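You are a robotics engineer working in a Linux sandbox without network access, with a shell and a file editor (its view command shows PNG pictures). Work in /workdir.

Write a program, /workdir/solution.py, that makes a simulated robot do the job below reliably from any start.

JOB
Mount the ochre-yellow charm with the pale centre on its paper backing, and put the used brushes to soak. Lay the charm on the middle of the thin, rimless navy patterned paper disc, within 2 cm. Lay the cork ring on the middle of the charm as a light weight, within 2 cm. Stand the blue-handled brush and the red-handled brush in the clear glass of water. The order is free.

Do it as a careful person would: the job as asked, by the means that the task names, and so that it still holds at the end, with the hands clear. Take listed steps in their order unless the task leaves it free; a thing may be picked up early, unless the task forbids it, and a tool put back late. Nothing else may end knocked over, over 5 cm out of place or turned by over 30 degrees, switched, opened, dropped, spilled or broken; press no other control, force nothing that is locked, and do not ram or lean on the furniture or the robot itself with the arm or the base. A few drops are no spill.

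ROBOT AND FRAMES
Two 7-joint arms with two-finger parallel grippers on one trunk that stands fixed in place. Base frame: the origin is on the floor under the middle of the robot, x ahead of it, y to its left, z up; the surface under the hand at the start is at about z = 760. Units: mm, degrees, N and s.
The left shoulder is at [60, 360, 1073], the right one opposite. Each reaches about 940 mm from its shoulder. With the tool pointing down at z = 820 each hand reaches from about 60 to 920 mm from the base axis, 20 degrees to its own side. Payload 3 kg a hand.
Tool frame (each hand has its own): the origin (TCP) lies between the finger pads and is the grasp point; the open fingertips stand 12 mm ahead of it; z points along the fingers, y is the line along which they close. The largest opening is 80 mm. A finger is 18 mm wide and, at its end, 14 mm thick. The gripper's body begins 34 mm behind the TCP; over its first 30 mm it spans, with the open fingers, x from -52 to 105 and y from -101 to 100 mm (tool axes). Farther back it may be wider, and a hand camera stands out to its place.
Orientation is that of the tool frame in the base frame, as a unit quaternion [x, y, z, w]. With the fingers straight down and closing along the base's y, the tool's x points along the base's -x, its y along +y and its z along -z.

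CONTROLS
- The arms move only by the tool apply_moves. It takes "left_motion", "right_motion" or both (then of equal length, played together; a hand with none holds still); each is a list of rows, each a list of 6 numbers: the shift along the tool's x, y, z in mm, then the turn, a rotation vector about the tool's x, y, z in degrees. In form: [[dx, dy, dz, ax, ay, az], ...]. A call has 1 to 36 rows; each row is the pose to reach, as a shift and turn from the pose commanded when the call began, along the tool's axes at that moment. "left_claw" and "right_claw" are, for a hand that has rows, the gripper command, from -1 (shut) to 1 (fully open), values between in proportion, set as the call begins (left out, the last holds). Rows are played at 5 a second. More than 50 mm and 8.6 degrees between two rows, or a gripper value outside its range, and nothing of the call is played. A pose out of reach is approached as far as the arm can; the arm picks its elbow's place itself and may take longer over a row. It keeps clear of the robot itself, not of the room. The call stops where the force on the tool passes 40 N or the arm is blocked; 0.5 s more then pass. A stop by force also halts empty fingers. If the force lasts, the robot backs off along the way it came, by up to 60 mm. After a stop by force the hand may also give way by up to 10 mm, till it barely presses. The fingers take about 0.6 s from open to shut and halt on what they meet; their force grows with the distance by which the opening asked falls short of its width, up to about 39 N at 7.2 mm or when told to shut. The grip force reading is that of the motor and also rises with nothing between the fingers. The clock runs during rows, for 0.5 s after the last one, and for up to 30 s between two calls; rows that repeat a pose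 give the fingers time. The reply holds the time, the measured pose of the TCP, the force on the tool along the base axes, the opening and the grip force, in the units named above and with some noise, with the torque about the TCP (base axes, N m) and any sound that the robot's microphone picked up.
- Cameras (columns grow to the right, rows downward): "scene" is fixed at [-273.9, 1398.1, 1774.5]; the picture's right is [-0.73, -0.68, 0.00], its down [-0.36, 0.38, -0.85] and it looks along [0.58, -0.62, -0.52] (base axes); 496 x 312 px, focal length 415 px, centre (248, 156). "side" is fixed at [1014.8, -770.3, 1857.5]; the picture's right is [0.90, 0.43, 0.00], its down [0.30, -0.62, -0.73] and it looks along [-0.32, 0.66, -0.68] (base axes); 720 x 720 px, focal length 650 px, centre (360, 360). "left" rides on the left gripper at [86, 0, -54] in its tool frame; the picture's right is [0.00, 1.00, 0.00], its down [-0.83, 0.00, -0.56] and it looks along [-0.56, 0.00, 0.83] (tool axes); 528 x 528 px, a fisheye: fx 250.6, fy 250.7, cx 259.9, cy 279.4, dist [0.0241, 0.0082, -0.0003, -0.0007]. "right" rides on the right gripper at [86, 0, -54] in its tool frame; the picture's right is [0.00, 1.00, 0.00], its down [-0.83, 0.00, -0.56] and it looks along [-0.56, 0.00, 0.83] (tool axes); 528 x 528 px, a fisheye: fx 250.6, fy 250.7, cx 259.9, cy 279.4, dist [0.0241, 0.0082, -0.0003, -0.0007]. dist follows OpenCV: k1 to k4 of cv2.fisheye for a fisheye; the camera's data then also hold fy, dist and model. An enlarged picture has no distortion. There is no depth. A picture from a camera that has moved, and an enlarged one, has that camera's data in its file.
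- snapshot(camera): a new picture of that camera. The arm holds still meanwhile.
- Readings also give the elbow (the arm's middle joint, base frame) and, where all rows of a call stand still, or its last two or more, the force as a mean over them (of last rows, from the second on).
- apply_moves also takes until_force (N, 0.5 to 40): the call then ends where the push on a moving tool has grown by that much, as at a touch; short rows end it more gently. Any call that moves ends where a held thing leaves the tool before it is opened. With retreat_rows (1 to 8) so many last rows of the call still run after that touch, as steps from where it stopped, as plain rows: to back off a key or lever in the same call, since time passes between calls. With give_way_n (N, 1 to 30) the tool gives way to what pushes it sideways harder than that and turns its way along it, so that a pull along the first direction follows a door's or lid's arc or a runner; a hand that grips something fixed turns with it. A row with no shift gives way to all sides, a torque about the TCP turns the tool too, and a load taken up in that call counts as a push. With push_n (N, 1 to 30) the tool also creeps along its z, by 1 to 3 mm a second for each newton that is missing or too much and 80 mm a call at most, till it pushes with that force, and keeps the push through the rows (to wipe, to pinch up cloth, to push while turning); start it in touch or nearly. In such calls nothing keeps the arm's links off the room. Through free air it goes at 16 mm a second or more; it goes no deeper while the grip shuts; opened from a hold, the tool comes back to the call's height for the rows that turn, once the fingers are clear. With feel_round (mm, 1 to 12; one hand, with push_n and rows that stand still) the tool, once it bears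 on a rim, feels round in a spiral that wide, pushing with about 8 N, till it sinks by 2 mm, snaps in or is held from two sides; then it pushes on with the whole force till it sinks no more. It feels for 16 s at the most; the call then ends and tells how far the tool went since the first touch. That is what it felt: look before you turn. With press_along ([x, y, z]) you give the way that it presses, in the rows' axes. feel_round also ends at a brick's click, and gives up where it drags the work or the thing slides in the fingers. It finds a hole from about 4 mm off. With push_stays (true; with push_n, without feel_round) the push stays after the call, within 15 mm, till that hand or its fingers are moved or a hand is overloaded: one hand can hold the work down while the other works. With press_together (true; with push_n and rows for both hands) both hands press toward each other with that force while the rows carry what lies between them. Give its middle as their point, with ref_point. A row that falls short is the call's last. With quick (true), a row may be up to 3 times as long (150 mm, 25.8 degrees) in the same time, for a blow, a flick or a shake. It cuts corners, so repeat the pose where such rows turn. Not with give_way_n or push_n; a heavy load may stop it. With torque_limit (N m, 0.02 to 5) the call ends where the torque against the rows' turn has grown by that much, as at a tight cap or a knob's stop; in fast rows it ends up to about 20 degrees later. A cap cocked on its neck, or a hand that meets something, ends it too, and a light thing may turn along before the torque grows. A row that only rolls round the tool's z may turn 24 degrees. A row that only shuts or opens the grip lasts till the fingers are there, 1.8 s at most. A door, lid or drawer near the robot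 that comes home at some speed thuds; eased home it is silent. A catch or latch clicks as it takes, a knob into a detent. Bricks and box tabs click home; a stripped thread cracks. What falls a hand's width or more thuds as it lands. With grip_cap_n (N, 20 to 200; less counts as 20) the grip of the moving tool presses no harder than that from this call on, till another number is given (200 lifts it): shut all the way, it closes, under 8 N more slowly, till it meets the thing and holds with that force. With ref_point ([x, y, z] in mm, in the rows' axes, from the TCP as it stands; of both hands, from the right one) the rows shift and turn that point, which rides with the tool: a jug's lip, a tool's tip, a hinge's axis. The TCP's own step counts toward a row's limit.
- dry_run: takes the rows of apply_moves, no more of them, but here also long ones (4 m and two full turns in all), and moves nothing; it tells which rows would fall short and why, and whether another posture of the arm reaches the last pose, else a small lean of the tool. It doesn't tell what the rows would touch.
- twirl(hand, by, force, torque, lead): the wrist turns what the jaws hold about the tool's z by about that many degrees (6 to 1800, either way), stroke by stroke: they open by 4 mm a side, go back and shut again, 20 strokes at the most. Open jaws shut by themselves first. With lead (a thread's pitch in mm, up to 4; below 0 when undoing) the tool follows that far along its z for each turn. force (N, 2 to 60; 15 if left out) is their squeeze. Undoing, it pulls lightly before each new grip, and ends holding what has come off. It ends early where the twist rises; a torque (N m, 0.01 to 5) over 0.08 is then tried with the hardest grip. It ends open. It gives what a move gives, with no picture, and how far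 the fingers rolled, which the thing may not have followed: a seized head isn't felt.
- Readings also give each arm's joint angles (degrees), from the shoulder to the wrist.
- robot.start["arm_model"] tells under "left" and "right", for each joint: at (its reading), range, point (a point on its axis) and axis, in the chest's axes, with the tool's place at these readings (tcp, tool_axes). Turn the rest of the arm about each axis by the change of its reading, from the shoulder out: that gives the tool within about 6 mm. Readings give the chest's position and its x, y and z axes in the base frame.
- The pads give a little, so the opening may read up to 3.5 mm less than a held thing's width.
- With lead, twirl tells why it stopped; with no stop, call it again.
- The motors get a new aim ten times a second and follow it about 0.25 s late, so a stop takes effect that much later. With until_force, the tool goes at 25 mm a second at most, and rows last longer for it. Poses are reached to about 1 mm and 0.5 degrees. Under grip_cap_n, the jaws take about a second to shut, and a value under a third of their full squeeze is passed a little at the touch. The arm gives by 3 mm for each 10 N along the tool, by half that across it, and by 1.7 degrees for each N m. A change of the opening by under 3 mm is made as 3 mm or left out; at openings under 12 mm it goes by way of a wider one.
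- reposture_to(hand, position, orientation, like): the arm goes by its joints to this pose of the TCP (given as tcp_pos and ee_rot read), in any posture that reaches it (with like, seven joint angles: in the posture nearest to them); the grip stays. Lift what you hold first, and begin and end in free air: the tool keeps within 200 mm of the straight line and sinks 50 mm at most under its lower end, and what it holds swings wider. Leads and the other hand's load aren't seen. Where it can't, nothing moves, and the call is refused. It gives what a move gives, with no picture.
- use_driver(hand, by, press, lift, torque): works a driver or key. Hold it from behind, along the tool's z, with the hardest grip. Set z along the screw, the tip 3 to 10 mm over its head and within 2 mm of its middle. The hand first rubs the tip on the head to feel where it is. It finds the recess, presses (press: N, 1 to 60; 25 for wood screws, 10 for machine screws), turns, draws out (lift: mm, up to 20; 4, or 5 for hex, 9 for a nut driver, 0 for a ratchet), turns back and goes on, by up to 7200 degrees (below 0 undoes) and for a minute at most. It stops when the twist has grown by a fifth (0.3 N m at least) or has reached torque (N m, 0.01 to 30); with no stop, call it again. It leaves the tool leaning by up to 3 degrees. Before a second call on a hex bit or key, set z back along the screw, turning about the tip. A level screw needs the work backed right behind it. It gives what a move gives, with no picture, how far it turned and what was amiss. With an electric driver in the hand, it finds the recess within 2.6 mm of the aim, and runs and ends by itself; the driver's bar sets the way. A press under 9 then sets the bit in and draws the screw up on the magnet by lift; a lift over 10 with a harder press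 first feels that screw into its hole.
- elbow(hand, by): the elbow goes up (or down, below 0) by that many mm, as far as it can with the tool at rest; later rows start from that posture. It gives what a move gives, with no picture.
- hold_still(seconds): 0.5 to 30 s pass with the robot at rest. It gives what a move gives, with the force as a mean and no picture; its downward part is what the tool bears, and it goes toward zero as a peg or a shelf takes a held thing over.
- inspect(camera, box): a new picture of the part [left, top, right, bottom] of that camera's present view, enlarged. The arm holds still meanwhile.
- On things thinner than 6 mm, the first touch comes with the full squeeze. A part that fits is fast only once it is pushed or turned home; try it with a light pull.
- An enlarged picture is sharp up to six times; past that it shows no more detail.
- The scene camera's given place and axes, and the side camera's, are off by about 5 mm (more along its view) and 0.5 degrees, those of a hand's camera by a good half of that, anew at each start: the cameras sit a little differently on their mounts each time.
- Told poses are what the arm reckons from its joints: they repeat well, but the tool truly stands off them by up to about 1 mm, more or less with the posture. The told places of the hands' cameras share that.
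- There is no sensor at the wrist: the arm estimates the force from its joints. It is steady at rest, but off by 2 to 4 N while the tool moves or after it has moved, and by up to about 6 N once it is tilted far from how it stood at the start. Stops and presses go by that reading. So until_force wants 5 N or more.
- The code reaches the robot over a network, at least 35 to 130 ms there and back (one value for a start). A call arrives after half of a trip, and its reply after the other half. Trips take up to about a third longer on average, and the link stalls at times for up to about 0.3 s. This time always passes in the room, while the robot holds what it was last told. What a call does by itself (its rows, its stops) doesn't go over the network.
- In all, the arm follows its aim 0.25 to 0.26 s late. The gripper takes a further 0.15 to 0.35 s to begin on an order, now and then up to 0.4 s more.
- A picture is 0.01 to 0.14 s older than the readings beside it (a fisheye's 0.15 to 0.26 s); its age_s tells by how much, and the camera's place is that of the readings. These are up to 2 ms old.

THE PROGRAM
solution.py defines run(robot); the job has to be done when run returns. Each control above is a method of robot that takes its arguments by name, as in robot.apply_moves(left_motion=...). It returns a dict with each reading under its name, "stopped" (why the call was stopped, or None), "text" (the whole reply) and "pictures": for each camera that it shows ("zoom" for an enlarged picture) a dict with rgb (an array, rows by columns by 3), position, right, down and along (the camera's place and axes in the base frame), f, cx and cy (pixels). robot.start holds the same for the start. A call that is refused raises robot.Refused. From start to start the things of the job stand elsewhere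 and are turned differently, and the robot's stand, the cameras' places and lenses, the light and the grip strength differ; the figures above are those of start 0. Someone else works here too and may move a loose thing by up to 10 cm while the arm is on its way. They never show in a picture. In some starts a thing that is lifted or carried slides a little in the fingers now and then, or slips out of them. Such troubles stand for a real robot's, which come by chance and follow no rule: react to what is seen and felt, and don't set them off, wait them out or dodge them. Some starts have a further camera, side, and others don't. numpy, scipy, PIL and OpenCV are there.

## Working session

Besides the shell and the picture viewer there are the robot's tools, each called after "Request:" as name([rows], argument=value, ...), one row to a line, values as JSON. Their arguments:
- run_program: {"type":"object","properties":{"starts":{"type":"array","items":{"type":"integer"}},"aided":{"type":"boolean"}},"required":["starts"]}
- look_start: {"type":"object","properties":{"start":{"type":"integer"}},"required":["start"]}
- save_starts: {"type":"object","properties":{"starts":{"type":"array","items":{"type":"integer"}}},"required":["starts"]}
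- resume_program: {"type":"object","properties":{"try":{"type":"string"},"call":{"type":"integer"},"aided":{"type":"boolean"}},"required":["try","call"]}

Start 0 reads:
t: 0.0
left_tcp_pos: [581.9, 288.9, 989.8]
left_ee_rot: [0.0, 1.0, 0.0, 0.0]
left_ft_force: [0.0, 0.0, 0.0]
left_torque: [0.0, 0.0, 0.0]
left_grip_width: 80.0
left_grasp_force: 0.0
left_joint angles: [5.3, 2.2, 2.5, 128.8, -0.1, 49.1, 7.8]
left_elbow: [153.8, 348.0, 1386.2]
right_tcp_pos: [525.0, -172.3, 1009.9]
right_ee_rot: [-0.001, 1.0, 0.0, 0.0]
right_ft_force: [0.0, 0.0, 0.0]
right_torque: [0.0, 0.0, 0.0]
right_grip_width: 80.0
right_grasp_force: 0.2
right_joint angles: [17.2, -3.6, 4.7, 132.4, 0.3, 51.1, 21.6]
right_elbow: [116.9, -335.1, 1394.1]
chest position: [0.0, 0.2, 1073.0]
chest axes: [[1.0, -0.0002, 0.0], [0.0002, 1.0, 0.0], [0.0, 0.0, 1.0]]
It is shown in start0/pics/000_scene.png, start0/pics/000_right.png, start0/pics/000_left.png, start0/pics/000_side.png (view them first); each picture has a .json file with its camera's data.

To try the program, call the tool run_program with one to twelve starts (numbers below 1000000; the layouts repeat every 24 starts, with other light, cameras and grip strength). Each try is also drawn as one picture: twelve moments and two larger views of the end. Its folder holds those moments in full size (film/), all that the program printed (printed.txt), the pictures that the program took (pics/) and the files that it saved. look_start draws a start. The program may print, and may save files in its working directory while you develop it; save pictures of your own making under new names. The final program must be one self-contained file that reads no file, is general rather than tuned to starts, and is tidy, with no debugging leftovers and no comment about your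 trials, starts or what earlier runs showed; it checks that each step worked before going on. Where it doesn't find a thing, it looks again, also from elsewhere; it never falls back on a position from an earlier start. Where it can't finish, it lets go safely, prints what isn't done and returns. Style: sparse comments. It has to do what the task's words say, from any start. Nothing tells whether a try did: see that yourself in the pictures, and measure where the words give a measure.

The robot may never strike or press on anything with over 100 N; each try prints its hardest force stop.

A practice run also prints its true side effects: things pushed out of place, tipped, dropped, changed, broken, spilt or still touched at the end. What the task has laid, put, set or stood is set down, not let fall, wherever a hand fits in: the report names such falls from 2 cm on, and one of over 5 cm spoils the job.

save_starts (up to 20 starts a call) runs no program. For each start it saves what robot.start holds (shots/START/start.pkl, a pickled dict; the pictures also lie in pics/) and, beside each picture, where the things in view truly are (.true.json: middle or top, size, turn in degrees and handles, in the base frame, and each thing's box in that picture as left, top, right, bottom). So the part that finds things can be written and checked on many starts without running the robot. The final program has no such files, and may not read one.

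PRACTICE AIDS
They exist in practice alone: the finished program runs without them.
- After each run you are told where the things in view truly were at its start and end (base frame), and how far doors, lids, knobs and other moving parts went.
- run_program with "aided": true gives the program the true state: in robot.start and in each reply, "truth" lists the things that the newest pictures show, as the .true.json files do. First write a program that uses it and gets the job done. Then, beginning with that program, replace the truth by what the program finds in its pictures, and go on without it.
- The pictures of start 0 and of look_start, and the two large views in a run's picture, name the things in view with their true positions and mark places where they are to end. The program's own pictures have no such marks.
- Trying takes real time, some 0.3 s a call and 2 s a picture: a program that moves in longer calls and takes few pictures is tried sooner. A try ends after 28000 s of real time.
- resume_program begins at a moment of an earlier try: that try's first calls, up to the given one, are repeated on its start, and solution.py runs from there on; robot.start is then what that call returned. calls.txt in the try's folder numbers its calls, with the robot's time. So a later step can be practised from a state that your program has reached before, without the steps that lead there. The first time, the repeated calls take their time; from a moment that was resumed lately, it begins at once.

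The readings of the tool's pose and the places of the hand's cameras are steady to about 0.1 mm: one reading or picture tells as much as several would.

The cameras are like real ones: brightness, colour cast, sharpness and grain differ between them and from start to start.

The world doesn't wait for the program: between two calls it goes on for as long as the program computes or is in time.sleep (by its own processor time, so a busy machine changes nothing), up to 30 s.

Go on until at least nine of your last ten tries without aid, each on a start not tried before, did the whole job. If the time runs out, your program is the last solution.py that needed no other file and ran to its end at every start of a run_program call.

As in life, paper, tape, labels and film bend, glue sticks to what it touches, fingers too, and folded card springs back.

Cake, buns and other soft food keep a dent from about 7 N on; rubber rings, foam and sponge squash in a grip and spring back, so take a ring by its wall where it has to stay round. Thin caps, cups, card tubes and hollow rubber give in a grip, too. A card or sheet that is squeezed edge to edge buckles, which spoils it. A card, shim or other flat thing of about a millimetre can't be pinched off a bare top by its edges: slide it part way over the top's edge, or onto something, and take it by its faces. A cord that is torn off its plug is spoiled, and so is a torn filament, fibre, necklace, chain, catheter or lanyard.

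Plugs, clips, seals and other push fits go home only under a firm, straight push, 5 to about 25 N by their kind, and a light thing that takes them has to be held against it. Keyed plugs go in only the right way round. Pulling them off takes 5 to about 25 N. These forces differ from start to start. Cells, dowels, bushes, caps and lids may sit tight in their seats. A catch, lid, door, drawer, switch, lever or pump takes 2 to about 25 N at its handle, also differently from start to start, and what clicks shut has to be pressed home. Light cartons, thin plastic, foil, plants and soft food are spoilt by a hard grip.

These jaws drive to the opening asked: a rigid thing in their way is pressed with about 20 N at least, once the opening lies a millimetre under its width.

```bash
cd /workdir; ls -laR . | head -50; cat start0/pics/*.json; nproc; free -g; python3 -c "import cv2, scipy, numpy; print(cv2.__version__, scipy.__version__, numpy.__version__)"; pip list 2>/dev/null
```

```text
.:
total 16
drwxr-xr-x  4 agent agent 4096 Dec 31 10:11 .
drwxr-xr-x 22 root  root  4096 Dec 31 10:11 ..
drwxr-xr-x  2 agent agent 4096 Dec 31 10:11 pics
drwxr-xr-x  3 agent agent 4096 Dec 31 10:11 start0

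./pics:
total 8
drwxr-xr-x 2 agent agent 4096 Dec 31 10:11 .
drwxr-xr-x 4 agent agent 4096 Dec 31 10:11 ..

./start0:
total 12
drwxr-xr-x 3 agent agent 4096 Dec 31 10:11 .
drwxr-xr-x 4 agent agent 4096 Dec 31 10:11 ..
drwxr-xr-x 2 agent agent 4096 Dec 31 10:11 pics

./start0/pics:
total 1976
drwxr-xr-x 2 agent agent   4096 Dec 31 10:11 .
drwxr-xr-x 3 agent agent   4096 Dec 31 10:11 ..
-rw-r--r-- 1 agent agent    270 Jan  1  1970 000_left.json
-rw-r--r-- 1 agent agent 413089 Jan  1  1970 000_left.png
-rw-r--r-- 1 agent agent    270 Jan  1  1970 000_right.json
-rw-r--r-- 1 agent agent 412117 Jan  1  1970 000_right.png
-rw-r--r-- 1 agent agent    197 Jan  1  1970 000_scene.json
-rw-r--r-- 1 agent agent 294474 Jan  1  1970 000_scene.png
-rw-r--r-- 1 agent agent    197 Jan  1  1970 000_side.json
-rw-r--r-- 1 agent agent 875455 Jan  1  1970 000_side.png
{"position": [496.6, 289.0, 1044.4], "right": [-0.001, 1.0, -0.0004], "down": [0.8262, 0.0011, 0.5634], "along": [0.5634, 0.0003, -0.8261], "f": 250.6, "cx": 259.9, "cy": 279.4, "fy": 250.7, "dist": [0.0241, 0.0082, -0.0003, -0.0007], "model": "fisheye", "age_s": 0.199}{"position": [438.7, -172.3, 1064.4], "right": [-0.0035, 1.0, -0.0012], "down": [0.8263, 0.0036, 0.5632], "along": [0.5632, 0.001, -0.8263], "f": 250.6, "cx": 259.9, "cy": 279.4, "fy": 250.7, "dist": [0.0241, 0.0082, -0.0003, -0.0007], "model": "fisheye", "age_s": 0.22}{"position": [-273.9, 1398.1, 1774.5], "right": [-0.7323, -0.681, 0.0], "down": [-0.357, 0.3839, -0.8516], "along": [0.5799, -0.6236, -0.5243], "f": 415.2, "cx": 248.0, "cy": 156.0, "age_s": 0.063}{"position": [1014.8, -770.3, 1857.5], "right": [0.9012, 0.4335, 0.0], "down": [0.2964, -0.6162, -0.7297], "along": [-0.3163, 0.6576, -0.6838], "f": 649.8, "cx": 360.0, "cy": 360.0, "age_s": 0.076}2
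               total        used        free      shared  buff/cache   available
Mem:               3           0           3           0           0           3
Swap:              0           0           0
4.12.0 1.16.1 2.3.5
```

View /workdir/start0/pics/000_scene.png

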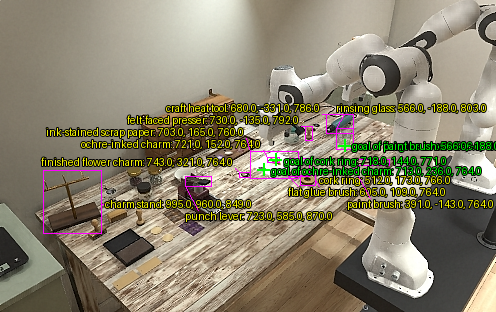

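View /workdir/start0/pics/000_side.png

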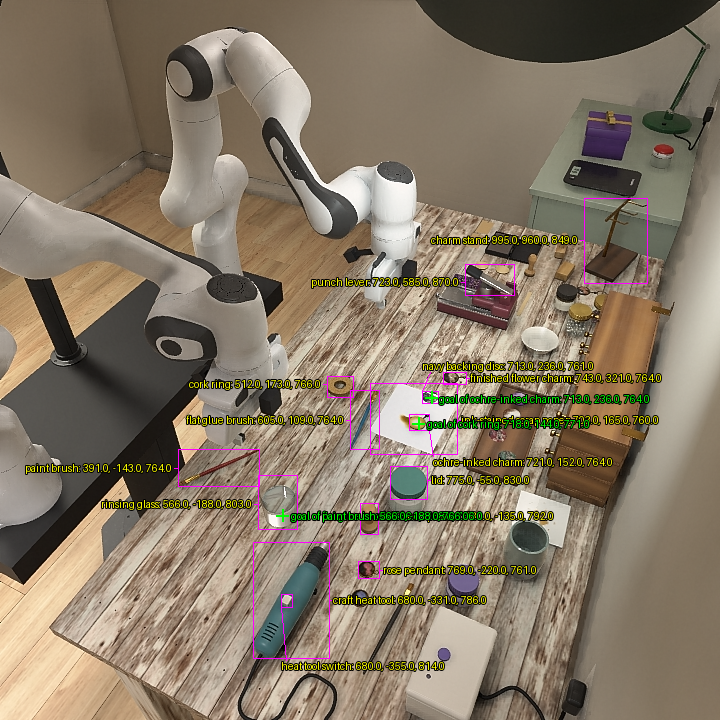

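View /workdir/start0/pics/000_left.png

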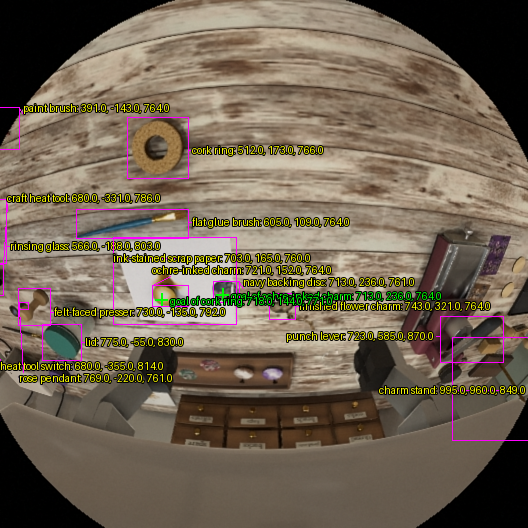

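View /workdir/start0/pics/000_right.png

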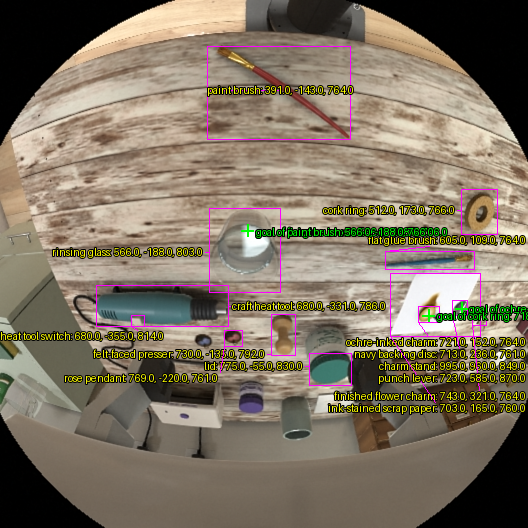

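Request:
save_starts(starts=[0,1,2,3,4,5,6,7,8,9,10,11,12,13,14,15,16,17,18,19])

```text
shots/0: start.pkl, pics/000_scene.true.json, pics/000_right.true.json, pics/000_left.true.json, pics/000_side.true.json
shots/1: start.pkl, pics/000_scene.true.json, pics/000_right.true.json, pics/000_left.true.json, pics/000_side.true.json
shots/2: start.pkl, pics/000_scene.true.json, pics/000_right.true.json, pics/000_left.true.json, pics/000_side.true.json
shots/3: start.pkl, pics/000_scene.true.json, pics/000_right.true.json, pics/000_left.true.json, pics/000_side.true.json
shots/4: start.pkl, pics/000_scene.true.json, pics/000_right.true.json, pics/000_left.true.json, pics/000_side.true.json
shots/5: start.pkl, pics/000_scene.true.json, pics/000_right.true.json, pics/000_left.true.json, pics/000_side.true.json
shots/6: start.pkl, pics/000_scene.true.json, pics/000_right.true.json, pics/000_left.true.json, pics/000_side.true.json
shots/7: start.pkl, pics/000_scene.true.json, pics/000_right.true.json, pics/000_left.true.json, pics/000_side.true.json
shots/8: start.pkl, pics/000_scene.true.json, pics/000_right.true.json, pics/000_left.true.json, pics/000_side.true.json
shots/9: start.pkl, pics/000_scene.true.json, pics/000_right.true.json, pics/000_left.true.json, pics/000_side.true.json
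shots/10: start.pkl, pics/000_scene.true.json, pics/000_right.true.json, pics/000_left.true.json, pics/000_side.true.json
shots/11: start.pkl, pics/000_scene.true.json, pics/000_right.true.json, pics/000_left.true.json, pics/000_side.true.json
shots/12: start.pkl, pics/000_scene.true.json, pics/000_right.true.json, pics/000_left.true.json, pics/000_side.true.json
shots/13: start.pkl, pics/000_scene.true.json, pics/000_right.true.json, pics/000_left.true.json, pics/000_side.true.json
shots/14: start.pkl, pics/000_scene.true.json, pics/000_right.true.json, pics/000_left.true.json, pics/000_side.true.json
shots/15: start.pkl, pics/000_scene.true.json, pics/000_right.true.json, pics/000_left.true.json, pics/000_side.true.json
shots/16: start.pkl, pics/000_scene.true.json, pics/000_right.true.json, pics/000_left.true.json, pics/000_side.true.json
shots/17: start.pkl, pics/000_scene.true.json, pics/000_right.true.json, pics/000_left.true.json, pics/000_side.true.json
shots/18: start.pkl, pics/000_scene.true.json, pics/000_right.true.json, pics/000_left.true.json, pics/000_side.true.json
shots/19: start.pkl, pics/000_scene.true.json, pics/000_right.true.json, pics/000_left.true.json, pics/000_side.true.json
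```

Request:
save_starts(starts=[20,21,22,23,24,25,26,27,28,29,30,31,32,33,34,35,36,37,38,39])

```text
shots/20: start.pkl, pics/000_scene.true.json, pics/000_right.true.json, pics/000_left.true.json, pics/000_side.true.json
shots/21: start.pkl, pics/000_scene.true.json, pics/000_right.true.json, pics/000_left.true.json, pics/000_side.true.json
shots/22: start.pkl, pics/000_scene.true.json, pics/000_right.true.json, pics/000_left.true.json, pics/000_side.true.json
shots/23: start.pkl, pics/000_scene.true.json, pics/000_right.true.json, pics/000_left.true.json, pics/000_side.true.json
shots/24: start.pkl, pics/000_scene.true.json, pics/000_right.true.json, pics/000_left.true.json, pics/000_side.true.json
shots/25: start.pkl, pics/000_scene.true.json, pics/000_right.true.json, pics/000_left.true.json, pics/000_side.true.json
shots/26: start.pkl, pics/000_scene.true.json, pics/000_right.true.json, pics/000_left.true.json, pics/000_side.true.json
shots/27: start.pkl, pics/000_scene.true.json, pics/000_right.true.json, pics/000_left.true.json, pics/000_side.true.json
shots/28: start.pkl, pics/000_scene.true.json, pics/000_right.true.json, pics/000_left.true.json, pics/000_side.true.json
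shots/29: start.pkl, pics/000_scene.true.json, pics/000_right.true.json, pics/000_left.true.json, pics/000_side.true.json
shots/30: start.pkl, pics/000_scene.true.json, pics/000_right.true.json, pics/000_left.true.json, pics/000_side.true.json
shots/31: start.pkl, pics/000_scene.true.json, pics/000_right.true.json, pics/000_left.true.json, pics/000_side.true.json
shots/32: start.pkl, pics/000_scene.true.json, pics/000_right.true.json, pics/000_left.true.json, pics/000_side.true.json
shots/33: start.pkl, pics/000_scene.true.json, pics/000_right.true.json, pics/000_left.true.json, pics/000_side.true.json
shots/34: start.pkl, pics/000_scene.true.json, pics/000_right.true.json, pics/000_left.true.json, pics/000_side.true.json
shots/35: start.pkl, pics/000_scene.true.json, pics/000_right.true.json, pics/000_left.true.json, pics/000_side.true.json
shots/36: start.pkl, pics/000_scene.true.json, pics/000_right.true.json, pics/000_left.true.json, pics/000_side.true.json
shots/37: start.pkl, pics/000_scene.true.json, pics/000_right.true.json, pics/000_left.true.json, pics/000_side.true.json
shots/38: start.pkl, pics/000_scene.true.json, pics/000_right.true.json, pics/000_left.true.json, pics/000_side.true.json
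shots/39: start.pkl, pics/000_scene.true.json, pics/000_right.true.json, pics/000_left.true.json, pics/000_side.true.json
```

```bash
cd /workdir; ls shots/0/pics; python3 -c "
import pickle,json
d=pickle.load(open('shots/0/start.pkl','rb'))
for k,v in d.items():
    if k!='pictures': print(k,':',v)
for k,v in d['pictures'].items():
    print(k,{a:(b if a!='rgb' else b.shape) for a,b in v.items()})
"; cat shots/0/pics/000_side.true.json
```

```text
000_left.json
000_left.png
000_left.true.json
000_right.json
000_right.png
000_right.true.json
000_scene.json
000_scene.png
000_scene.true.json
000_side.json
000_side.png
000_side.true.json
stopped : None
text : t: 0.0
left_tcp_pos: [581.9, 288.9, 989.8]
left_ee_rot: [0.0, 1.0, 0.0, 0.0]
left_ft_force: [0.0, 0.0, 0.0]
left_torque: [0.0, 0.0, 0.0]
left_grip_width: 80.0
left_grasp_force: 0.0
left_joint angles: [5.3, 2.2, 2.5, 128.8, -0.1, 49.1, 7.8]
left_elbow: [153.8, 348.0, 1386.2]
right_tcp_pos: [525.0, -172.3, 1009.9]
right_ee_rot: [-0.001, 1.0, 0.0, 0.0]
right_ft_force: [0.0, 0.0, 0.0]
right_torque: [0.0, 0.0, 0.0]
right_grip_width: 80.0
right_grasp_force: 0.2
right_joint angles: [17.2, -3.6, 4.7, 132.4, 0.3, 51.1, 21.6]
right_elbow: [116.9, -335.1, 1394.1]
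chest position: [0.0, 0.2, 1073.0]
chest axes: [[1.0, -0.0002, 0.0], [0.0002, 1.0, 0.0], [0.0, 0.0, 1.0]]
t : 0.0
left_tcp_pos : [581.9, 288.9, 989.8]
left_ee_rot : [0.0, 1.0, 0.0, 0.0]
left_ft_force : [0.0, 0.0, 0.0]
left_torque : [0.0, 0.0, 0.0]
left_grip_width : 80.0
left_grasp_force : 0.0
left_joint angles : [5.3, 2.2, 2.5, 128.8, -0.1, 49.1, 7.8]
left_elbow : [153.8, 348.0, 1386.2]
right_tcp_pos : [525.0, -172.3, 1009.9]
right_ee_rot : [-0.001, 1.0, 0.0, 0.0]
right_ft_force : [0.0, 0.0, 0.0]
right_torque : [0.0, 0.0, 0.0]
right_grip_width : 80.0
right_grasp_force : 0.2
right_joint angles : [17.2, -3.6, 4.7, 132.4, 0.3, 51.1, 21.6]
right_elbow : [116.9, -335.1, 1394.1]
chest position : [0.0, 0.2, 1073.0]
chest axes : [[1.0, -0.0002, 0.0], [0.0002, 1.0, 0.0], [0.0, 0.0, 1.0]]
arm_model : {'left': {'at': [5.26, 2.15, 2.51, 128.75, -0.13, 49.06, 7.84], 'range': [[-164.0, 164.0], [-99.0, 99.0], [-164.0, 164.0], [6.0, 174.0], [-164.0, 164.0], [-33.0, 179.0], [-209.0, 119.0]], 'point': [[60.0, 360.0, 0.0], [60.0, 360.0, 0.0], [71.8, 358.9, 315.8], [153.5, 347.8, 312.7], [494.6, 301.0, 123.6], [494.6, 301.0, 123.6], [581.8, 289.0, 16.7]], 'axis': [[0.0, 0.0, -1.0], [0.0916, 0.9958, 0.0], [-0.0374, 0.0034, -0.9993], [0.1351, 0.9908, -0.0016], [-0.7488, 0.1031, 0.6548], [0.1366, 0.9906, 0.0001], [-0.0007, 0.0, 1.0]], 'slides': [False, False, False, False, False, False, False], 'tcp': [581.9, 289.0, -83.3], 'tool_axes': [[-1.0, 0.0002, -0.0007], [0.0002, 1.0, 0.0], [0.0007, 0.0, -1.0]]}, 'right': {'at': [17.25, -3.59, 4.73, 132.44, 0.31, 51.12, 21.63], 'range': [[-164.0, 164.0], [-99.0, 99.0], [-164.0, 164.0], [6.0, 174.0], [-164.0, 164.0], [-33.0, 179.0], [-209.0, 119.0]], 'point': [[60.0, -360.0, 0.0], [60.0, -360.0, 0.0], [41.1, -365.9, 315.4], [117.4, -335.0, 320.5], [443.1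, -204.7, 143.9], [443.1, -204.7, 143.9], [524.9, -172.1, 36.9]], 'axis': [[0.0, 0.0, 1.0], [-0.2965, 0.955, 0.0], [-0.0599, -0.0186, 0.998], [-0.3741, 0.9274, -0.0052], [0.7234, 0.2883, -0.6273], [-0.371, 0.9286, -0.001], [0.0007, -0.0008, -1.0]], 'slides': [False, False, False, False, False, False, False], 'tcp': [525.0, -172.2, -63.1], 'tool_axes': [[-1.0, -0.0026, -0.0007], [-0.0026, 1.0, -0.0008], [0.0007, -0.0008, -1.0]]}}
scene {'position': array([-273.9, 1398.1, 1774.5]), 'right': array([-0.7323, -0.681 ,  0.    ]), 'down': array([-0.357 ,  0.3839, -0.8516]), 'along': array([ 0.5799, -0.6236, -0.5243]), 'f': 415.2, 'cx': 248.0, 'cy': 156.0, 'age_s': 0.063, 'rgb': (312, 496, 3)}
right {'position': array([ 438.7, -172.3, 1064.4]), 'right': array([-0.0035,  1.    , -0.0012]), 'down': array([0.8263, 0.0036, 0.5632]), 'along': array([ 0.5632,  0.001 , -0.8263]), 'f': 250.6, 'cx': 259.9, 'cy': 279.4, 'fy': 250.7, 'dist': array([ 0.0241,  0.0082, -0.0003, -0.0007]), 'model': 'fisheye', 'age_s': 0.22, 'rgb': (528, 528, 3)}
left {'position': array([ 496.6,  289. , 1044.4]), 'right': array([-1.e-03,  1.e+00, -4.e-04]), 'down': array([0.8262, 0.0011, 0.5634]), 'along': array([ 5.634e-01,  3.000e-04, -8.261e-01]), 'f': 250.6, 'cx': 259.9, 'cy': 279.4, 'fy': 250.7, 'dist': array([ 0.0241,  0.0082, -0.0003, -0.0007]), 'model': 'fisheye', 'age_s': 0.199, 'rgb': (528, 528, 3)}
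side {'position': array([1014.8, -770.3, 1857.5]), 'right': array([0.9012, 0.4335, 0.    ]), 'down': array([ 0.2964, -0.6162, -0.7297]), 'along': array([-0.3163,  0.6576, -0.6838]), 'f': 649.8, 'cx': 360.0, 'cy': 360.0, 'age_s': 0.076, 'rgb': (720, 720, 3)}
{"time_s": 0.0, "things": [{"name": "ochre-inked charm", "centre": [721.0, 152.0, 764.0], "size": [38.0, 55.0, 8.0], "yaw": -21.0, "tilt": 0, "foot_top_z": [760.0, 768.0], "box": [409, 414, 429, 430]}, {"name": "navy backing disc", "centre": [713.0, 236.0, 761.0], "size": [38.0, 38.0, 0.0], "yaw": -52.0, "tilt": 1, "foot_top_z": [760.0, 762.0], "box": [422, 391, 438, 403]}, {"name": "cork ring", "centre": [512.0, 173.0, 766.0], "size": [60.0, 60.0, 12.0], "yaw": -122.0, "tilt": 0, "foot_top_z": [760.0, 772.0], "box": [327, 376, 353, 397]}, {"name": "flat glue brush", "centre": [605.0, 109.0, 764.0], "size": [180.0, 11.0, 8.0], "yaw": 97.0, "tilt": 0, "foot_top_z": [759.0, 769.0], "box": [350, 390, 379, 449]}, {"name": "water glass", "top": [566.0, -188.0, 766.0], "size": [43.0, 43.0], "yaw": 89.0}, {"name": "charm stand", "centre": [995.0, 960.0, 849.0], "size": [170.0, 90.0, 179.0], "yaw": 75.0, "tilt": 0, "foot_top_z": [760.0, 939.0], "box": [584, 198, 647, 283]}, {"name": "paint brush", "centre": [391.0, -143.0, 764.0], "size": [180.0, 9.0, 8.0], "yaw": -124.0, "tilt": 0, "foot_top_z": [759.0, 769.0], "box": [178, 449, 259, 486]}, {"name": "rinsing glass", "centre": [566.0, -188.0, 803.0], "size": [72.0, 70.0, 85.0], "yaw": 89.0, "tilt": 0, "foot_top_z": [760.0, 845.0], "box": [258, 475, 297, 529]}, {"name": "finished flower charm", "centre": [743.0, 321.0, 764.0], "size": [38.0, 55.0, 8.0], "yaw": -62.0, "tilt": 0, "foot_top_z": [760.0, 768.0], "box": [443, 372, 466, 384]}, {"name": "ink-stained scrap paper", "centre":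 [703.0, 165.0, 760.0], "corners": [[775.0, 82.0, 760.0], [776.0, 247.0, 763.0], [630.0, 248.0, 760.0], [629.0, 82.0, 763.0]], "top_z": 763.0, "own_corners": [[630.0, 248.0, 760.0], [629.0, 82.0, 763.0], [775.0, 82.0, 760.0], [776.0, 247.0, 763.0]], "lies_open": 1.0, "box": [370, 383, 457, 454]}, {"name": "felt-faced presser", "centre": [730.0, -135.0, 792.0], "size": [35.0, 35.0, 64.0], "yaw": -90.0, "tilt": 0, "foot_top_z": [760.0, 824.0], "box": [360, 503, 378, 534]}, {"name": "heat tool switch", "centre": [680.0, -355.0, 814.0], "moves": "slides", "axis": [0.0, 1.0, 0.0], "now": 0.0, "shut_open": [0.0, 10.0], "box": [281, 594, 292, 607]}, {"name": "craft heat tool", "centre": [680.0, -331.0, 786.0], "size": [219.0, 51.0, 52.0], "yaw": -90.0, "tilt": 0, "foot_top_z": [760.0, 811.0], "box": [253, 542, 329, 658]}, {"name": "lid", "centre": [775.0, -55.0, 830.0], "size": [70.0, 69.0, 13.0], "yaw": -90.0, "tilt": 0, "foot_top_z": [823.0, 836.0], "box": [390, 466, 427, 499]}, {"name": "punch lever", "centre": [723.0, 585.0, 870.0], "moves": "turns", "axis": [0.0, -1.0, 0.0], "pivot": [785.0, 585.0, 849.0], "now": -18.0, "shut_open": [-18.0, 8.0], "box": [465, 264, 514, 295]}, {"name": "rose pendant", "centre": [769.0, -220.0, 761.0], "size": [32.0, 40.0, 3.0], "yaw": -82.0, "tilt": 0, "foot_top_z": [760.0, 763.0], "box": [358, 561, 379, 578]}]}
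```

```bash
cd /workdir; mkdir -p dev; cat > dev/tr.py <<'E'
import json,glob,pickle
def truth(s):
    T={}
    for f in glob.glob(f'/workdir/shots/{s}/pics/*.true.json'):
        for t in json.load(open(f))['things']:
            T.setdefault(t['name'],t)
    return T
def start(s): return pickle.load(open(f'/workdir/shots/{s}/start.pkl','rb'))
E
cd dev; python3 -c "
from tr import *
names=set()
for s in range(40):
    T=truth(s); d=start(s); names|=set(T)
    o=f'{s:2d} '
    for n in ['ochre-inked charm','navy backing disc','cork ring','flat glue brush','paint brush','rinsing glass','finished flower charm','ink-stained scrap paper']:
        t=T.get(n)
        o+=' | '+(('%d,%d,%d/%d'%(*t['centre'],t.get('yaw',0))) if t else '-')
    print(o)
print(names)
for s in range(40):
    T=truth(s); d=start(s)
    print(s,d['left_tcp_pos'],d['right_tcp_pos'],d['chest position'],list(d['pictures']),[T[n]['size'] for n in ['ochre-inked charm','navy backing disc','cork ring','flat glue brush','paint brush','rinsing glass'] if n in T])
"
```

```text
 0  | 721,152,764/-21 | 713,236,761/-52 | 512,173,766/-122 | 605,109,764/97 | 391,-143,764/-124 | 566,-188,803/89 | 743,321,764/-62 | 703,165,760/0
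 1  | 821,101,765/142 | 803,48,761/84 | 520,329,766/19 | 700,-23,764/-89 | 440,74,764/97 | 500,-217,803/-76 | - | -
 2  | 763,179,764/150 | 726,87,761/6 | 530,472,766/2 | 660,-163,764/-108 | 392,60,764/168 | 545,-122,803/-97 | 743,271,764/-62 | 703,115,760/0
 3  | 823,66,764/27 | 761,4,761/-89 | 533,256,766/-114 | 672,-293,764/37 | 583,-27,764/8 | 598,-132,803/73 | 793,171,764/-62 | 753,15,760/0
 4  | 601,79,764/142 | 653,112,761/-47 | 324,345,766/164 | 546,-140,764/92 | 403,-70,764/30 | 372,-321,803/96 | 643,221,764/-62 | 603,65,760/0
 5  | 756,121,764/50 | 683,40,761/78 | 550,253,766/-166 | 680,-96,764/-43 | 413,-150,764/56 | 499,-348,803/65 | 793,221,764/-62 | 753,65,760/0
 6  | 780,51,764/-100 | 771,-18,761/98 | 490,273,766/55 | 653,-151,764/-12 | 465,-6,764/69 | 567,-419,803/113 | 793,171,764/-62 | 753,15,760/0
 7  | 865,193,764/101 | 821,102,761/-14 | 467,432,766/-164 | 726,-87,764/-1 | 444,-39,764/-85 | 675,64,803/33 | 843,321,764/-62 | 803,165,760/0
 8  | 789,202,764/-25 | 826,148,761/115 | 640,154,766/65 | 711,-105,764/92 | 590,247,764/-15 | 559,-347,803/-64 | 843,321,764/-62 | -
 9  | 870,72,764/110 | 775,-24,761/-18 | 574,389,766/28 | 752,-268,764/67 | 570,-121,764/167 | 651,-216,803/-105 | 843,171,764/-62 | -
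10  | 751,2,764/24 | 781,75,761/22 | 613,262,766/70 | 653,-80,764/-179 | 484,-71,764/75 | 544,-421,803/-78 | 793,221,764/-62 | 753,65,760/0
11  | 678,-16,765/-139 | 617,-16,761/171 | 476,383,766/-79 | 523,-273,764/2 | 308,-206,764/87 | 436,-109,803/76 | 693,171,764/-62 | -
12  | 653,-56,764/-2 | 720,23,760/102 | 463,206,766/-39 | 556,-199,764/-63 | 341,149,764/44 | - | 693,171,764/-62 | -
13  | 760,95,764/-134 | 634,221,760/-108 | 465,253,766/100 | 583,50,764/109 | 356,119,764/-105 | 521,-298,803/161 | 743,321,764/-62 | 703,165,760/0
14  | 647,60,764/172 | 767,55,761/-49 | 402,229,766/132 | 737,-53,764/172 | 475,138,764/168 | 447,-189,803/-136 | - | -
15  | 796,-11,764/-109 | 708,-67,761/87 | 496,163,766/-98 | 761,-120,764/176 | 606,108,764/-96 | 590,-148,803/-67 | 793,171,764/-62 | 753,15,760/0
16  | 774,106,764/138 | 648,36,761/-83 | 385,146,766/-18 | 622,-106,764/-67 | 454,-81,764/-13 | 425,-371,803/-53 | 743,221,764/-62 | 703,65,760/0
17  | 684,215,764/-71 | 738,164,761/-99 | 511,282,766/103 | 605,-31,764/98 | 464,142,764/118 | 521,-343,803/14 | - | 703,165,760/0
18  | 589,166,764/-103 | 580,57,761/-21 | 452,164,766/-179 | 648,-65,764/-94 | 502,-164,764/108 | 325,-98,803/-109 | 693,271,764/-62 | 653,115,760/0
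19  | 582,64,764/-74 | 693,-43,761/-37 | 366,323,766/-174 | 550,-326,764/94 | 420,-45,764/-38 | 410,-201,803/36 | 693,171,764/-62 | 653,15,760/0
20  | 757,128,764/26 | 868,188,761/70 | 552,515,766/-30 | 679,-80,764/82 | 542,-15,764/-154 | 573,-320,803/-171 | 843,271,764/-62 | 803,115,760/0
21  | 769,-43,764/-40 | 682,19,761/136 | 606,395,766/-166 | 662,-181,764/-7 | 485,-104,764/-162 | 429,-386,803/-151 | 793,171,764/-62 | 753,15,760/0
22  | 877,-43,764/-53 | 840,11,761/22 | 619,345,766/78 | 793,-117,764/-97 | 610,-179,764/88 | 716,-378,803/160 | - | -
23  | 726,63,764/-6 | 685,-58,761/-142 | 323,230,766/44 | 601,-214,764/71 | 467,10,764/-101 | 401,-314,803/167 | 693,171,764/-62 | -
24  | 721,152,764/-21 | 713,236,761/-52 | 512,173,766/-122 | 605,109,764/97 | 391,-143,764/-124 | 566,-188,803/89 | 743,321,764/-62 | -
25  | 821,101,765/142 | 803,48,761/84 | 520,329,766/19 | 700,-23,764/-89 | 440,74,764/97 | 500,-217,803/-76 | 843,271,764/-62 | -
26  | 763,179,764/150 | 726,87,761/6 | 530,472,766/2 | 660,-163,764/-108 | 392,60,764/168 | 545,-122,803/-97 | 743,271,764/-62 | 703,115,760/0
27  | 823,66,764/27 | 761,4,761/-89 | 533,256,766/-114 | 672,-293,764/37 | 583,-27,764/8 | 598,-132,803/73 | 793,171,764/-62 | 753,15,760/0
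28  | 601,79,764/142 | 653,112,761/-47 | 324,345,766/164 | 546,-140,764/92 | 403,-70,764/30 | 372,-321,803/96 | 643,221,764/-62 | 603,65,760/0
29  | 756,121,764/50 | 683,40,761/78 | 550,253,766/-166 | 680,-96,764/-43 | 413,-150,764/56 | 499,-348,803/65 | 793,221,764/-62 | 753,65,760/0
30  | 780,51,764/-100 | 771,-18,761/98 | 490,273,766/55 | 653,-151,764/-12 | 465,-6,764/69 | 567,-419,803/113 | 793,171,764/-62 | 753,15,760/0
31  | 865,193,764/101 | 821,102,761/-14 | 467,432,766/-164 | 726,-87,764/-1 | 444,-39,764/-85 | 675,64,803/33 | - | -
32  | 789,202,764/-25 | 826,148,761/115 | 640,154,766/65 | 711,-105,764/92 | 590,247,764/-15 | 559,-347,803/-64 | - | -
33  | 870,72,764/110 | 775,-24,761/-18 | 574,389,766/28 | 752,-268,764/67 | 570,-121,764/167 | 651,-216,803/-105 | 843,171,764/-62 | -
34  | 751,2,764/24 | 781,75,761/22 | 613,262,766/70 | 653,-80,764/-179 | 484,-71,764/75 | 544,-421,803/-78 | - | 753,65,760/0
35  | 678,-16,765/-139 | 617,-16,761/171 | 476,383,766/-79 | 523,-273,764/2 | 308,-206,764/87 | 436,-109,803/76 | 693,171,764/-62 | 653,15,760/0
36  | 653,-56,764/-2 | 720,23,760/102 | 463,206,766/-39 | 556,-199,764/-63 | 341,149,764/44 | 324,-225,803/-121 | 693,171,764/-62 | 653,15,760/0
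37  | 760,95,764/-134 | 634,221,760/-108 | 465,253,766/100 | 583,50,764/109 | 356,119,764/-105 | 521,-298,803/161 | - | 703,165,760/0
38  | 647,60,764/172 | 767,55,761/-49 | 402,229,766/132 | 737,-53,764/172 | 475,138,764/168 | 447,-189,803/-136 | 743,221,764/-62 | -
39  | 796,-11,764/-109 | 708,-67,761/87 | 496,163,766/-98 | 761,-120,764/176 | 606,108,764/-96 | 590,-148,803/-67 | 793,171,764/-62 | -
{'sepia-inked charm', 'heat tool switch', 'punch ram', 'felt-faced presser', 'lid', 'ochre-inked charm', 'water glass', 'craft heat tool', 'bluebell pendant', 'wooden work tray', 'twine knot', 'rinsing glass', 'cork ring', 'resin brush', 'purple patterned card', 'ink-stained scrap paper', 'paint brush', 'navy backing disc', 'violet-inked charm', 'punch drawer', 'circle punch', 'punch lever', 'red backing disc', 'charm stand', 'decoupage glue jar', 'flat glue brush', 'finished flower charm', 'rose pendant'}
0 [581.9, 288.9, 989.8] [525.0, -172.3, 1009.9] [0.0, 0.2, 1073.0] ['scene', 'right', 'left', 'side'] [[38.0, 55.0, 8.0], [38.0, 38.0, 0.0], [60.0, 60.0, 12.0], [180.0, 11.0, 8.0], [180.0, 9.0, 8.0], [72.0, 70.0, 85.0]]
1 [496.0, 254.8, 1070.9] [527.4, -179.9, 1085.9] [-0.0, 0.1, 1073.1] ['scene', 'right', 'left', 'side'] [[38.0, 55.0, 8.0], [38.0, 38.0, 0.0], [60.0, 60.0, 12.0], [180.0, 11.0, 8.0], [180.0, 9.0, 8.0], [72.0, 70.0, 85.0]]
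2 [518.8, 307.3, 988.4] [498.2, -135.6, 1024.7] [-0.0, -0.0, 1073.0] ['scene', 'right', 'left', 'side'] [[38.0, 55.0, 8.0], [38.0, 38.0, 0.0], [60.0, 60.0, 12.0], [180.0, 11.0, 8.0], [180.0, 9.0, 8.0], [72.0, 70.0, 85.0]]
3 [626.6, 184.7, 1080.4] [596.2, -218.3, 1034.2] [0.0, 0.1, 1072.9] ['scene', 'right', 'left', 'side'] [[38.0, 55.0, 8.0], [38.0, 38.0, 0.0], [60.0, 60.0, 12.0], [180.0, 11.0, 8.0], [180.0, 9.0, 8.0], [72.0, 70.0, 85.0]]
4 [591.0, 220.6, 1002.7] [502.9, -251.2, 991.9] [0.1, 0.1, 1073.1] ['scene', 'right', 'left', 'side'] [[38.0, 55.0, 8.0], [38.0, 38.0, 0.0], [60.0, 60.0, 12.0], [180.0, 11.0, 8.0], [180.0, 9.0, 8.0], [72.0, 70.0, 85.0]]
5 [596.5, 180.7, 1009.6] [510.5, -213.9, 1070.7] [-0.0, -0.1, 1073.1] ['scene', 'right', 'left', 'side'] [[38.0, 55.0, 8.0], [38.0, 38.0, 0.0], [60.0, 60.0, 12.0], [180.0, 11.0, 8.0], [180.0, 9.0, 8.0], [72.0, 70.0, 85.0]]
6 [542.3, 211.8, 985.0] [502.9, -275.0, 985.3] [0.2, -0.1, 1073.0] ['scene', 'right', 'left', 'side'] [[38.0, 55.0, 8.0], [38.0, 38.0, 0.0], [60.0, 60.0, 12.0], [180.0, 11.0, 8.0], [180.0, 9.0, 8.0], [72.0, 70.0, 85.0]]
7 [574.9, 383.1, 986.7] [406.4, -60.3, 1082.7] [0.0, -0.1, 1072.9] ['scene', 'right', 'left', 'side'] [[38.0, 55.0, 8.0], [38.0, 38.0, 0.0], [60.0, 60.0, 12.0], [180.0, 11.0, 8.0], [180.0, 9.0, 8.0], [72.0, 70.0, 85.0]]
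8 [559.6, 292.3, 1086.4] [647.4, -190.4, 1070.3] [0.2, -0.0, 1073.0] ['scene', 'right', 'left', 'side'] [[38.0, 55.0, 8.0], [38.0, 38.0, 0.0], [60.0, 60.0, 12.0], [180.0, 11.0, 8.0], [180.0, 9.0, 8.0], [72.0, 70.0, 85.0]]
9 [614.1, 270.4, 1039.5] [605.9, -249.6, 1003.8] [0.0, -0.0, 1073.0] ['scene', 'right', 'left', 'side'] [[38.0, 55.0, 8.0], [38.0, 38.0, 0.0], [60.0, 60.0, 12.0], [180.0, 11.0, 8.0], [180.0, 9.0, 8.0], [72.0, 70.0, 85.0]]
10 [503.2, 199.5, 998.4] [586.9, -237.0, 1046.3] [-0.1, 0.3, 1073.2] ['scene', 'right', 'left', 'side'] [[38.0, 55.0, 8.0], [38.0, 38.0, 0.0], [60.0, 60.0, 12.0], [180.0, 11.0, 8.0], [180.0, 9.0, 8.0], [72.0, 70.0, 85.0]]
11 [558.7, 246.3, 1019.2] [498.3, -195.9, 977.5] [0.1, -0.1, 1073.0] ['scene', 'right', 'left', 'side'] [[38.0, 55.0, 8.0], [38.0, 38.0, 0.0], [60.0, 60.0, 12.0], [180.0, 11.0, 8.0], [180.0, 9.0, 8.0], [72.0, 70.0, 85.0]]
12 [521.6, 237.5, 1020.2] [589.6, -256.1, 981.1] [0.1, 0.1, 1073.0] ['scene', 'right', 'left', 'side'] [[38.0, 55.0, 8.0], [38.0, 38.0, 0.0], [60.0, 60.0, 12.0], [180.0, 11.0, 8.0], [180.0, 9.0, 8.0]]
13 [464.0, 283.3, 1050.1] [579.5, -118.7, 1076.6] [0.0, 0.0, 1072.9] ['scene', 'right', 'left', 'side'] [[38.0, 55.0, 8.0], [38.0, 38.0, 0.0], [60.0, 60.0, 12.0], [180.0, 11.0, 8.0], [180.0, 9.0, 8.0], [72.0, 70.0, 85.0]]
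14 [466.4, 285.4, 1012.4] [600.3, -271.9, 1049.3] [0.2, -0.1, 1073.1] ['scene', 'right', 'left', 'side'] [[38.0, 55.0, 8.0], [38.0, 38.0, 0.0], [60.0, 60.0, 12.0], [180.0, 11.0, 8.0], [180.0, 9.0, 8.0], [72.0, 70.0, 85.0]]
15 [485.0, 193.1, 987.3] [576.1, -238.2, 1085.8] [-0.0, -0.0, 1072.8] ['scene', 'right', 'left', 'side'] [[38.0, 55.0, 8.0], [38.0, 38.0, 0.0], [60.0, 60.0, 12.0], [180.0, 11.0, 8.0], [180.0, 9.0, 8.0], [72.0, 70.0, 85.0]]
16 [520.5, 197.0, 991.4] [477.6, -312.4, 1007.1] [0.0, 0.0, 1073.2] ['scene', 'right', 'left', 'side'] [[38.0, 55.0, 8.0], [38.0, 38.0, 0.0], [60.0, 60.0, 12.0], [180.0, 11.0, 8.0], [180.0, 9.0, 8.0], [72.0, 70.0, 85.0]]
17 [476.7, 258.3, 985.1] [653.8, -122.0, 984.5] [0.1, -0.1, 1073.0] ['scene', 'right', 'left', 'side'] [[38.0, 55.0, 8.0], [38.0, 38.0, 0.0], [60.0, 60.0, 12.0], [180.0, 11.0, 8.0], [180.0, 9.0, 8.0], [72.0, 70.0, 85.0]]
18 [581.7, 200.1, 982.8] [495.9, -178.9, 1080.1] [0.1, 0.0, 1072.8] ['scene', 'right', 'left', 'side'] [[38.0, 55.0, 8.0], [38.0, 38.0, 0.0], [60.0, 60.0, 12.0], [180.0, 11.0, 8.0], [180.0, 9.0, 8.0], [72.0, 70.0, 85.0]]
19 [566.5, 176.5, 980.0] [476.2, -232.9, 1055.5] [-0.0, -0.0, 1073.0] ['scene', 'right', 'left', 'side'] [[38.0, 55.0, 8.0], [38.0, 38.0, 0.0], [60.0, 60.0, 12.0], [180.0, 11.0, 8.0], [180.0, 9.0, 8.0], [72.0, 70.0, 85.0]]
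20 [605.3, 291.2, 979.8] [638.7, -267.6, 1081.1] [-0.1, -0.1, 1073.0] ['scene', 'right', 'left', 'side'] [[38.0, 55.0, 8.0], [38.0, 38.0, 0.0], [60.0, 60.0, 12.0], [180.0, 11.0, 8.0], [180.0, 9.0, 8.0], [72.0, 70.0, 85.0]]
21 [595.5, 196.2, 1032.4] [484.5, -302.4, 1083.6] [0.0, 0.0, 1073.1] ['scene', 'right', 'left', 'side'] [[38.0, 55.0, 8.0], [38.0, 38.0, 0.0], [60.0, 60.0, 12.0], [180.0, 11.0, 8.0], [180.0, 9.0, 8.0], [72.0, 70.0, 85.0]]
22 [503.3, 138.2, 978.8] [498.2, -218.8, 1020.8] [-0.2, 0.2, 1072.8] ['scene', 'right', 'left', 'side'] [[38.0, 55.0, 8.0], [38.0, 38.0, 0.0], [60.0, 60.0, 12.0], [180.0, 11.0, 8.0], [180.0, 9.0, 8.0], [72.0, 70.0, 85.0]]
23 [485.4, 193.6, 1006.0] [556.2, -332.7, 1040.7] [-0.1, 0.2, 1073.1] ['scene', 'right', 'left', 'side'] [[38.0, 55.0, 8.0], [38.0, 38.0, 0.0], [60.0, 60.0, 12.0], [180.0, 11.0, 8.0], [180.0, 9.0, 8.0], [72.0, 70.0, 85.0]]
24 [524.8, 336.7, 1067.5] [602.7, -132.8, 1078.9] [-0.1, -0.0, 1073.1] ['scene', 'right', 'left', 'side'] [[38.0, 55.0, 8.0], [38.0, 38.0, 0.0], [60.0, 60.0, 12.0], [180.0, 11.0, 8.0], [180.0, 9.0, 8.0], [72.0, 70.0, 85.0]]
25 [510.7, 306.9, 1041.1] [565.3, -193.7, 1060.5] [-0.0, -0.1, 1073.1] ['scene', 'right', 'left', 'side'] [[38.0, 55.0, 8.0], [38.0, 38.0, 0.0], [60.0, 60.0, 12.0], [180.0, 11.0, 8.0], [180.0, 9.0, 8.0], [72.0, 70.0, 85.0]]
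26 [476.3, 307.1, 1001.6] [498.3, -142.5, 1032.2] [-0.1, 0.1, 1072.8] ['scene', 'right', 'left', 'side'] [[38.0, 55.0, 8.0], [38.0, 38.0, 0.0], [60.0, 60.0, 12.0], [180.0, 11.0, 8.0], [180.0, 9.0, 8.0], [72.0, 70.0, 85.0]]
27 [530.5, 178.6, 1000.6] [605.7, -248.5, 1012.8] [-0.0, -0.1, 1073.1] ['scene', 'right', 'left', 'side'] [[38.0, 55.0, 8.0], [38.0, 38.0, 0.0], [60.0, 60.0, 12.0], [180.0, 11.0, 8.0], [180.0, 9.0, 8.0], [72.0, 70.0, 85.0]]
28 [484.4, 191.3, 1052.5] [520.0, -196.3, 1027.0] [0.0, -0.1, 1073.0] ['scene', 'right', 'left', 'side'] [[38.0, 55.0, 8.0], [38.0, 38.0, 0.0], [60.0, 60.0, 12.0], [180.0, 11.0, 8.0], [180.0, 9.0, 8.0], [72.0, 70.0, 85.0]]
29 [506.7, 185.0, 1066.1] [468.0, -272.8, 1061.3] [0.0, 0.2, 1073.0] ['scene', 'right', 'left', 'side'] [[38.0, 55.0, 8.0], [38.0, 38.0, 0.0], [60.0, 60.0, 12.0], [180.0, 11.0, 8.0], [180.0, 9.0, 8.0], [72.0, 70.0, 85.0]]
30 [551.6, 162.8, 1033.3] [472.1, -283.1, 1070.9] [0.1, -0.1, 1073.0] ['scene', 'right', 'left', 'side'] [[38.0, 55.0, 8.0], [38.0, 38.0, 0.0], [60.0, 60.0, 12.0], [180.0, 11.0, 8.0], [180.0, 9.0, 8.0], [72.0, 70.0, 85.0]]
31 [470.2, 328.7, 1038.7] [661.3, -115.5, 1086.7] [-0.0, 0.1, 1073.1] ['scene', 'right', 'left', 'side'] [[38.0, 55.0, 8.0], [38.0, 38.0, 0.0], [60.0, 60.0, 12.0], [180.0, 11.0, 8.0], [180.0, 9.0, 8.0], [72.0, 70.0, 85.0]]
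32 [518.7, 321.1, 1018.4] [633.4, -257.6, 1007.0] [-0.0, -0.0, 1073.1] ['scene', 'right', 'left', 'side'] [[38.0, 55.0, 8.0], [38.0, 38.0, 0.0], [60.0, 60.0, 12.0], [180.0, 11.0, 8.0], [180.0, 9.0, 8.0], [72.0, 70.0, 85.0]]
33 [585.9, 288.5, 998.8] [552.9, -298.9, 1003.5] [-0.2, -0.3, 1073.1] ['scene', 'right', 'left', 'side'] [[38.0, 55.0, 8.0], [38.0, 38.0, 0.0], [60.0, 60.0, 12.0], [180.0, 11.0, 8.0], [180.0, 9.0, 8.0], [72.0, 70.0, 85.0]]
34 [483.4, 190.6, 1084.8] [509.1, -285.2, 992.1] [0.1, 0.0, 1072.9] ['scene', 'right', 'left', 'side'] [[38.0, 55.0, 8.0], [38.0, 38.0, 0.0], [60.0, 60.0, 12.0], [180.0, 11.0, 8.0], [180.0, 9.0, 8.0], [72.0, 70.0, 85.0]]
35 [651.1, 183.2, 1039.4] [514.0, -283.7, 1060.4] [0.0, 0.1, 1073.1] ['scene', 'right', 'left', 'side'] [[38.0, 55.0, 8.0], [38.0, 38.0, 0.0], [60.0, 60.0, 12.0], [180.0, 11.0, 8.0], [180.0, 9.0, 8.0], [72.0, 70.0, 85.0]]
36 [577.4, 212.9, 1060.9] [495.7, -225.8, 1050.5] [-0.0, 0.1, 1072.8] ['scene', 'right', 'left', 'side'] [[38.0, 55.0, 8.0], [38.0, 38.0, 0.0], [60.0, 60.0, 12.0], [180.0, 11.0, 8.0], [180.0, 9.0, 8.0], [72.0, 70.0, 85.0]]
37 [454.4, 286.1, 987.5] [563.0, -163.2, 996.9] [0.1, 0.0, 1072.8] ['scene', 'right', 'left', 'side'] [[38.0, 55.0, 8.0], [38.0, 38.0, 0.0], [60.0, 60.0, 12.0], [180.0, 11.0, 8.0], [180.0, 9.0, 8.0], [72.0, 70.0, 85.0]]
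38 [529.9, 308.9, 985.6] [532.2, -223.9, 1035.6] [0.2, -0.0, 1073.0] ['scene', 'right', 'left', 'side'] [[38.0, 55.0, 8.0], [38.0, 38.0, 0.0], [60.0, 60.0, 12.0], [180.0, 11.0, 8.0], [180.0, 9.0, 8.0], [72.0, 70.0, 85.0]]
39 [565.0, 260.8, 1033.5] [501.4, -184.3, 1001.1] [0.1, 0.2, 1073.1] ['scene', 'right', 'left', 'side'] [[38.0, 55.0, 8.0], [38.0, 38.0, 0.0], [60.0, 60.0, 12.0], [180.0, 11.0, 8.0], [180.0, 9.0, 8.0], [72.0, 70.0, 85.0]]
```

```bash
cd /workdir/dev; python3 -c "
from tr import *
import numpy as np, cv2
for k in range(2):
    ims=[cv2.resize(start(s)['pictures']['side']['rgb'],(480,480),interpolation=cv2.INTER_AREA) for s in range(12*k,12*k+12)]
    im=np.vstack([np.hstack(ims[i*4:i*4+4]) for i in range(3)])
    cv2.imwrite(f'side{k}.png',im[...,::-1])
"
```

```text
(no output)
```

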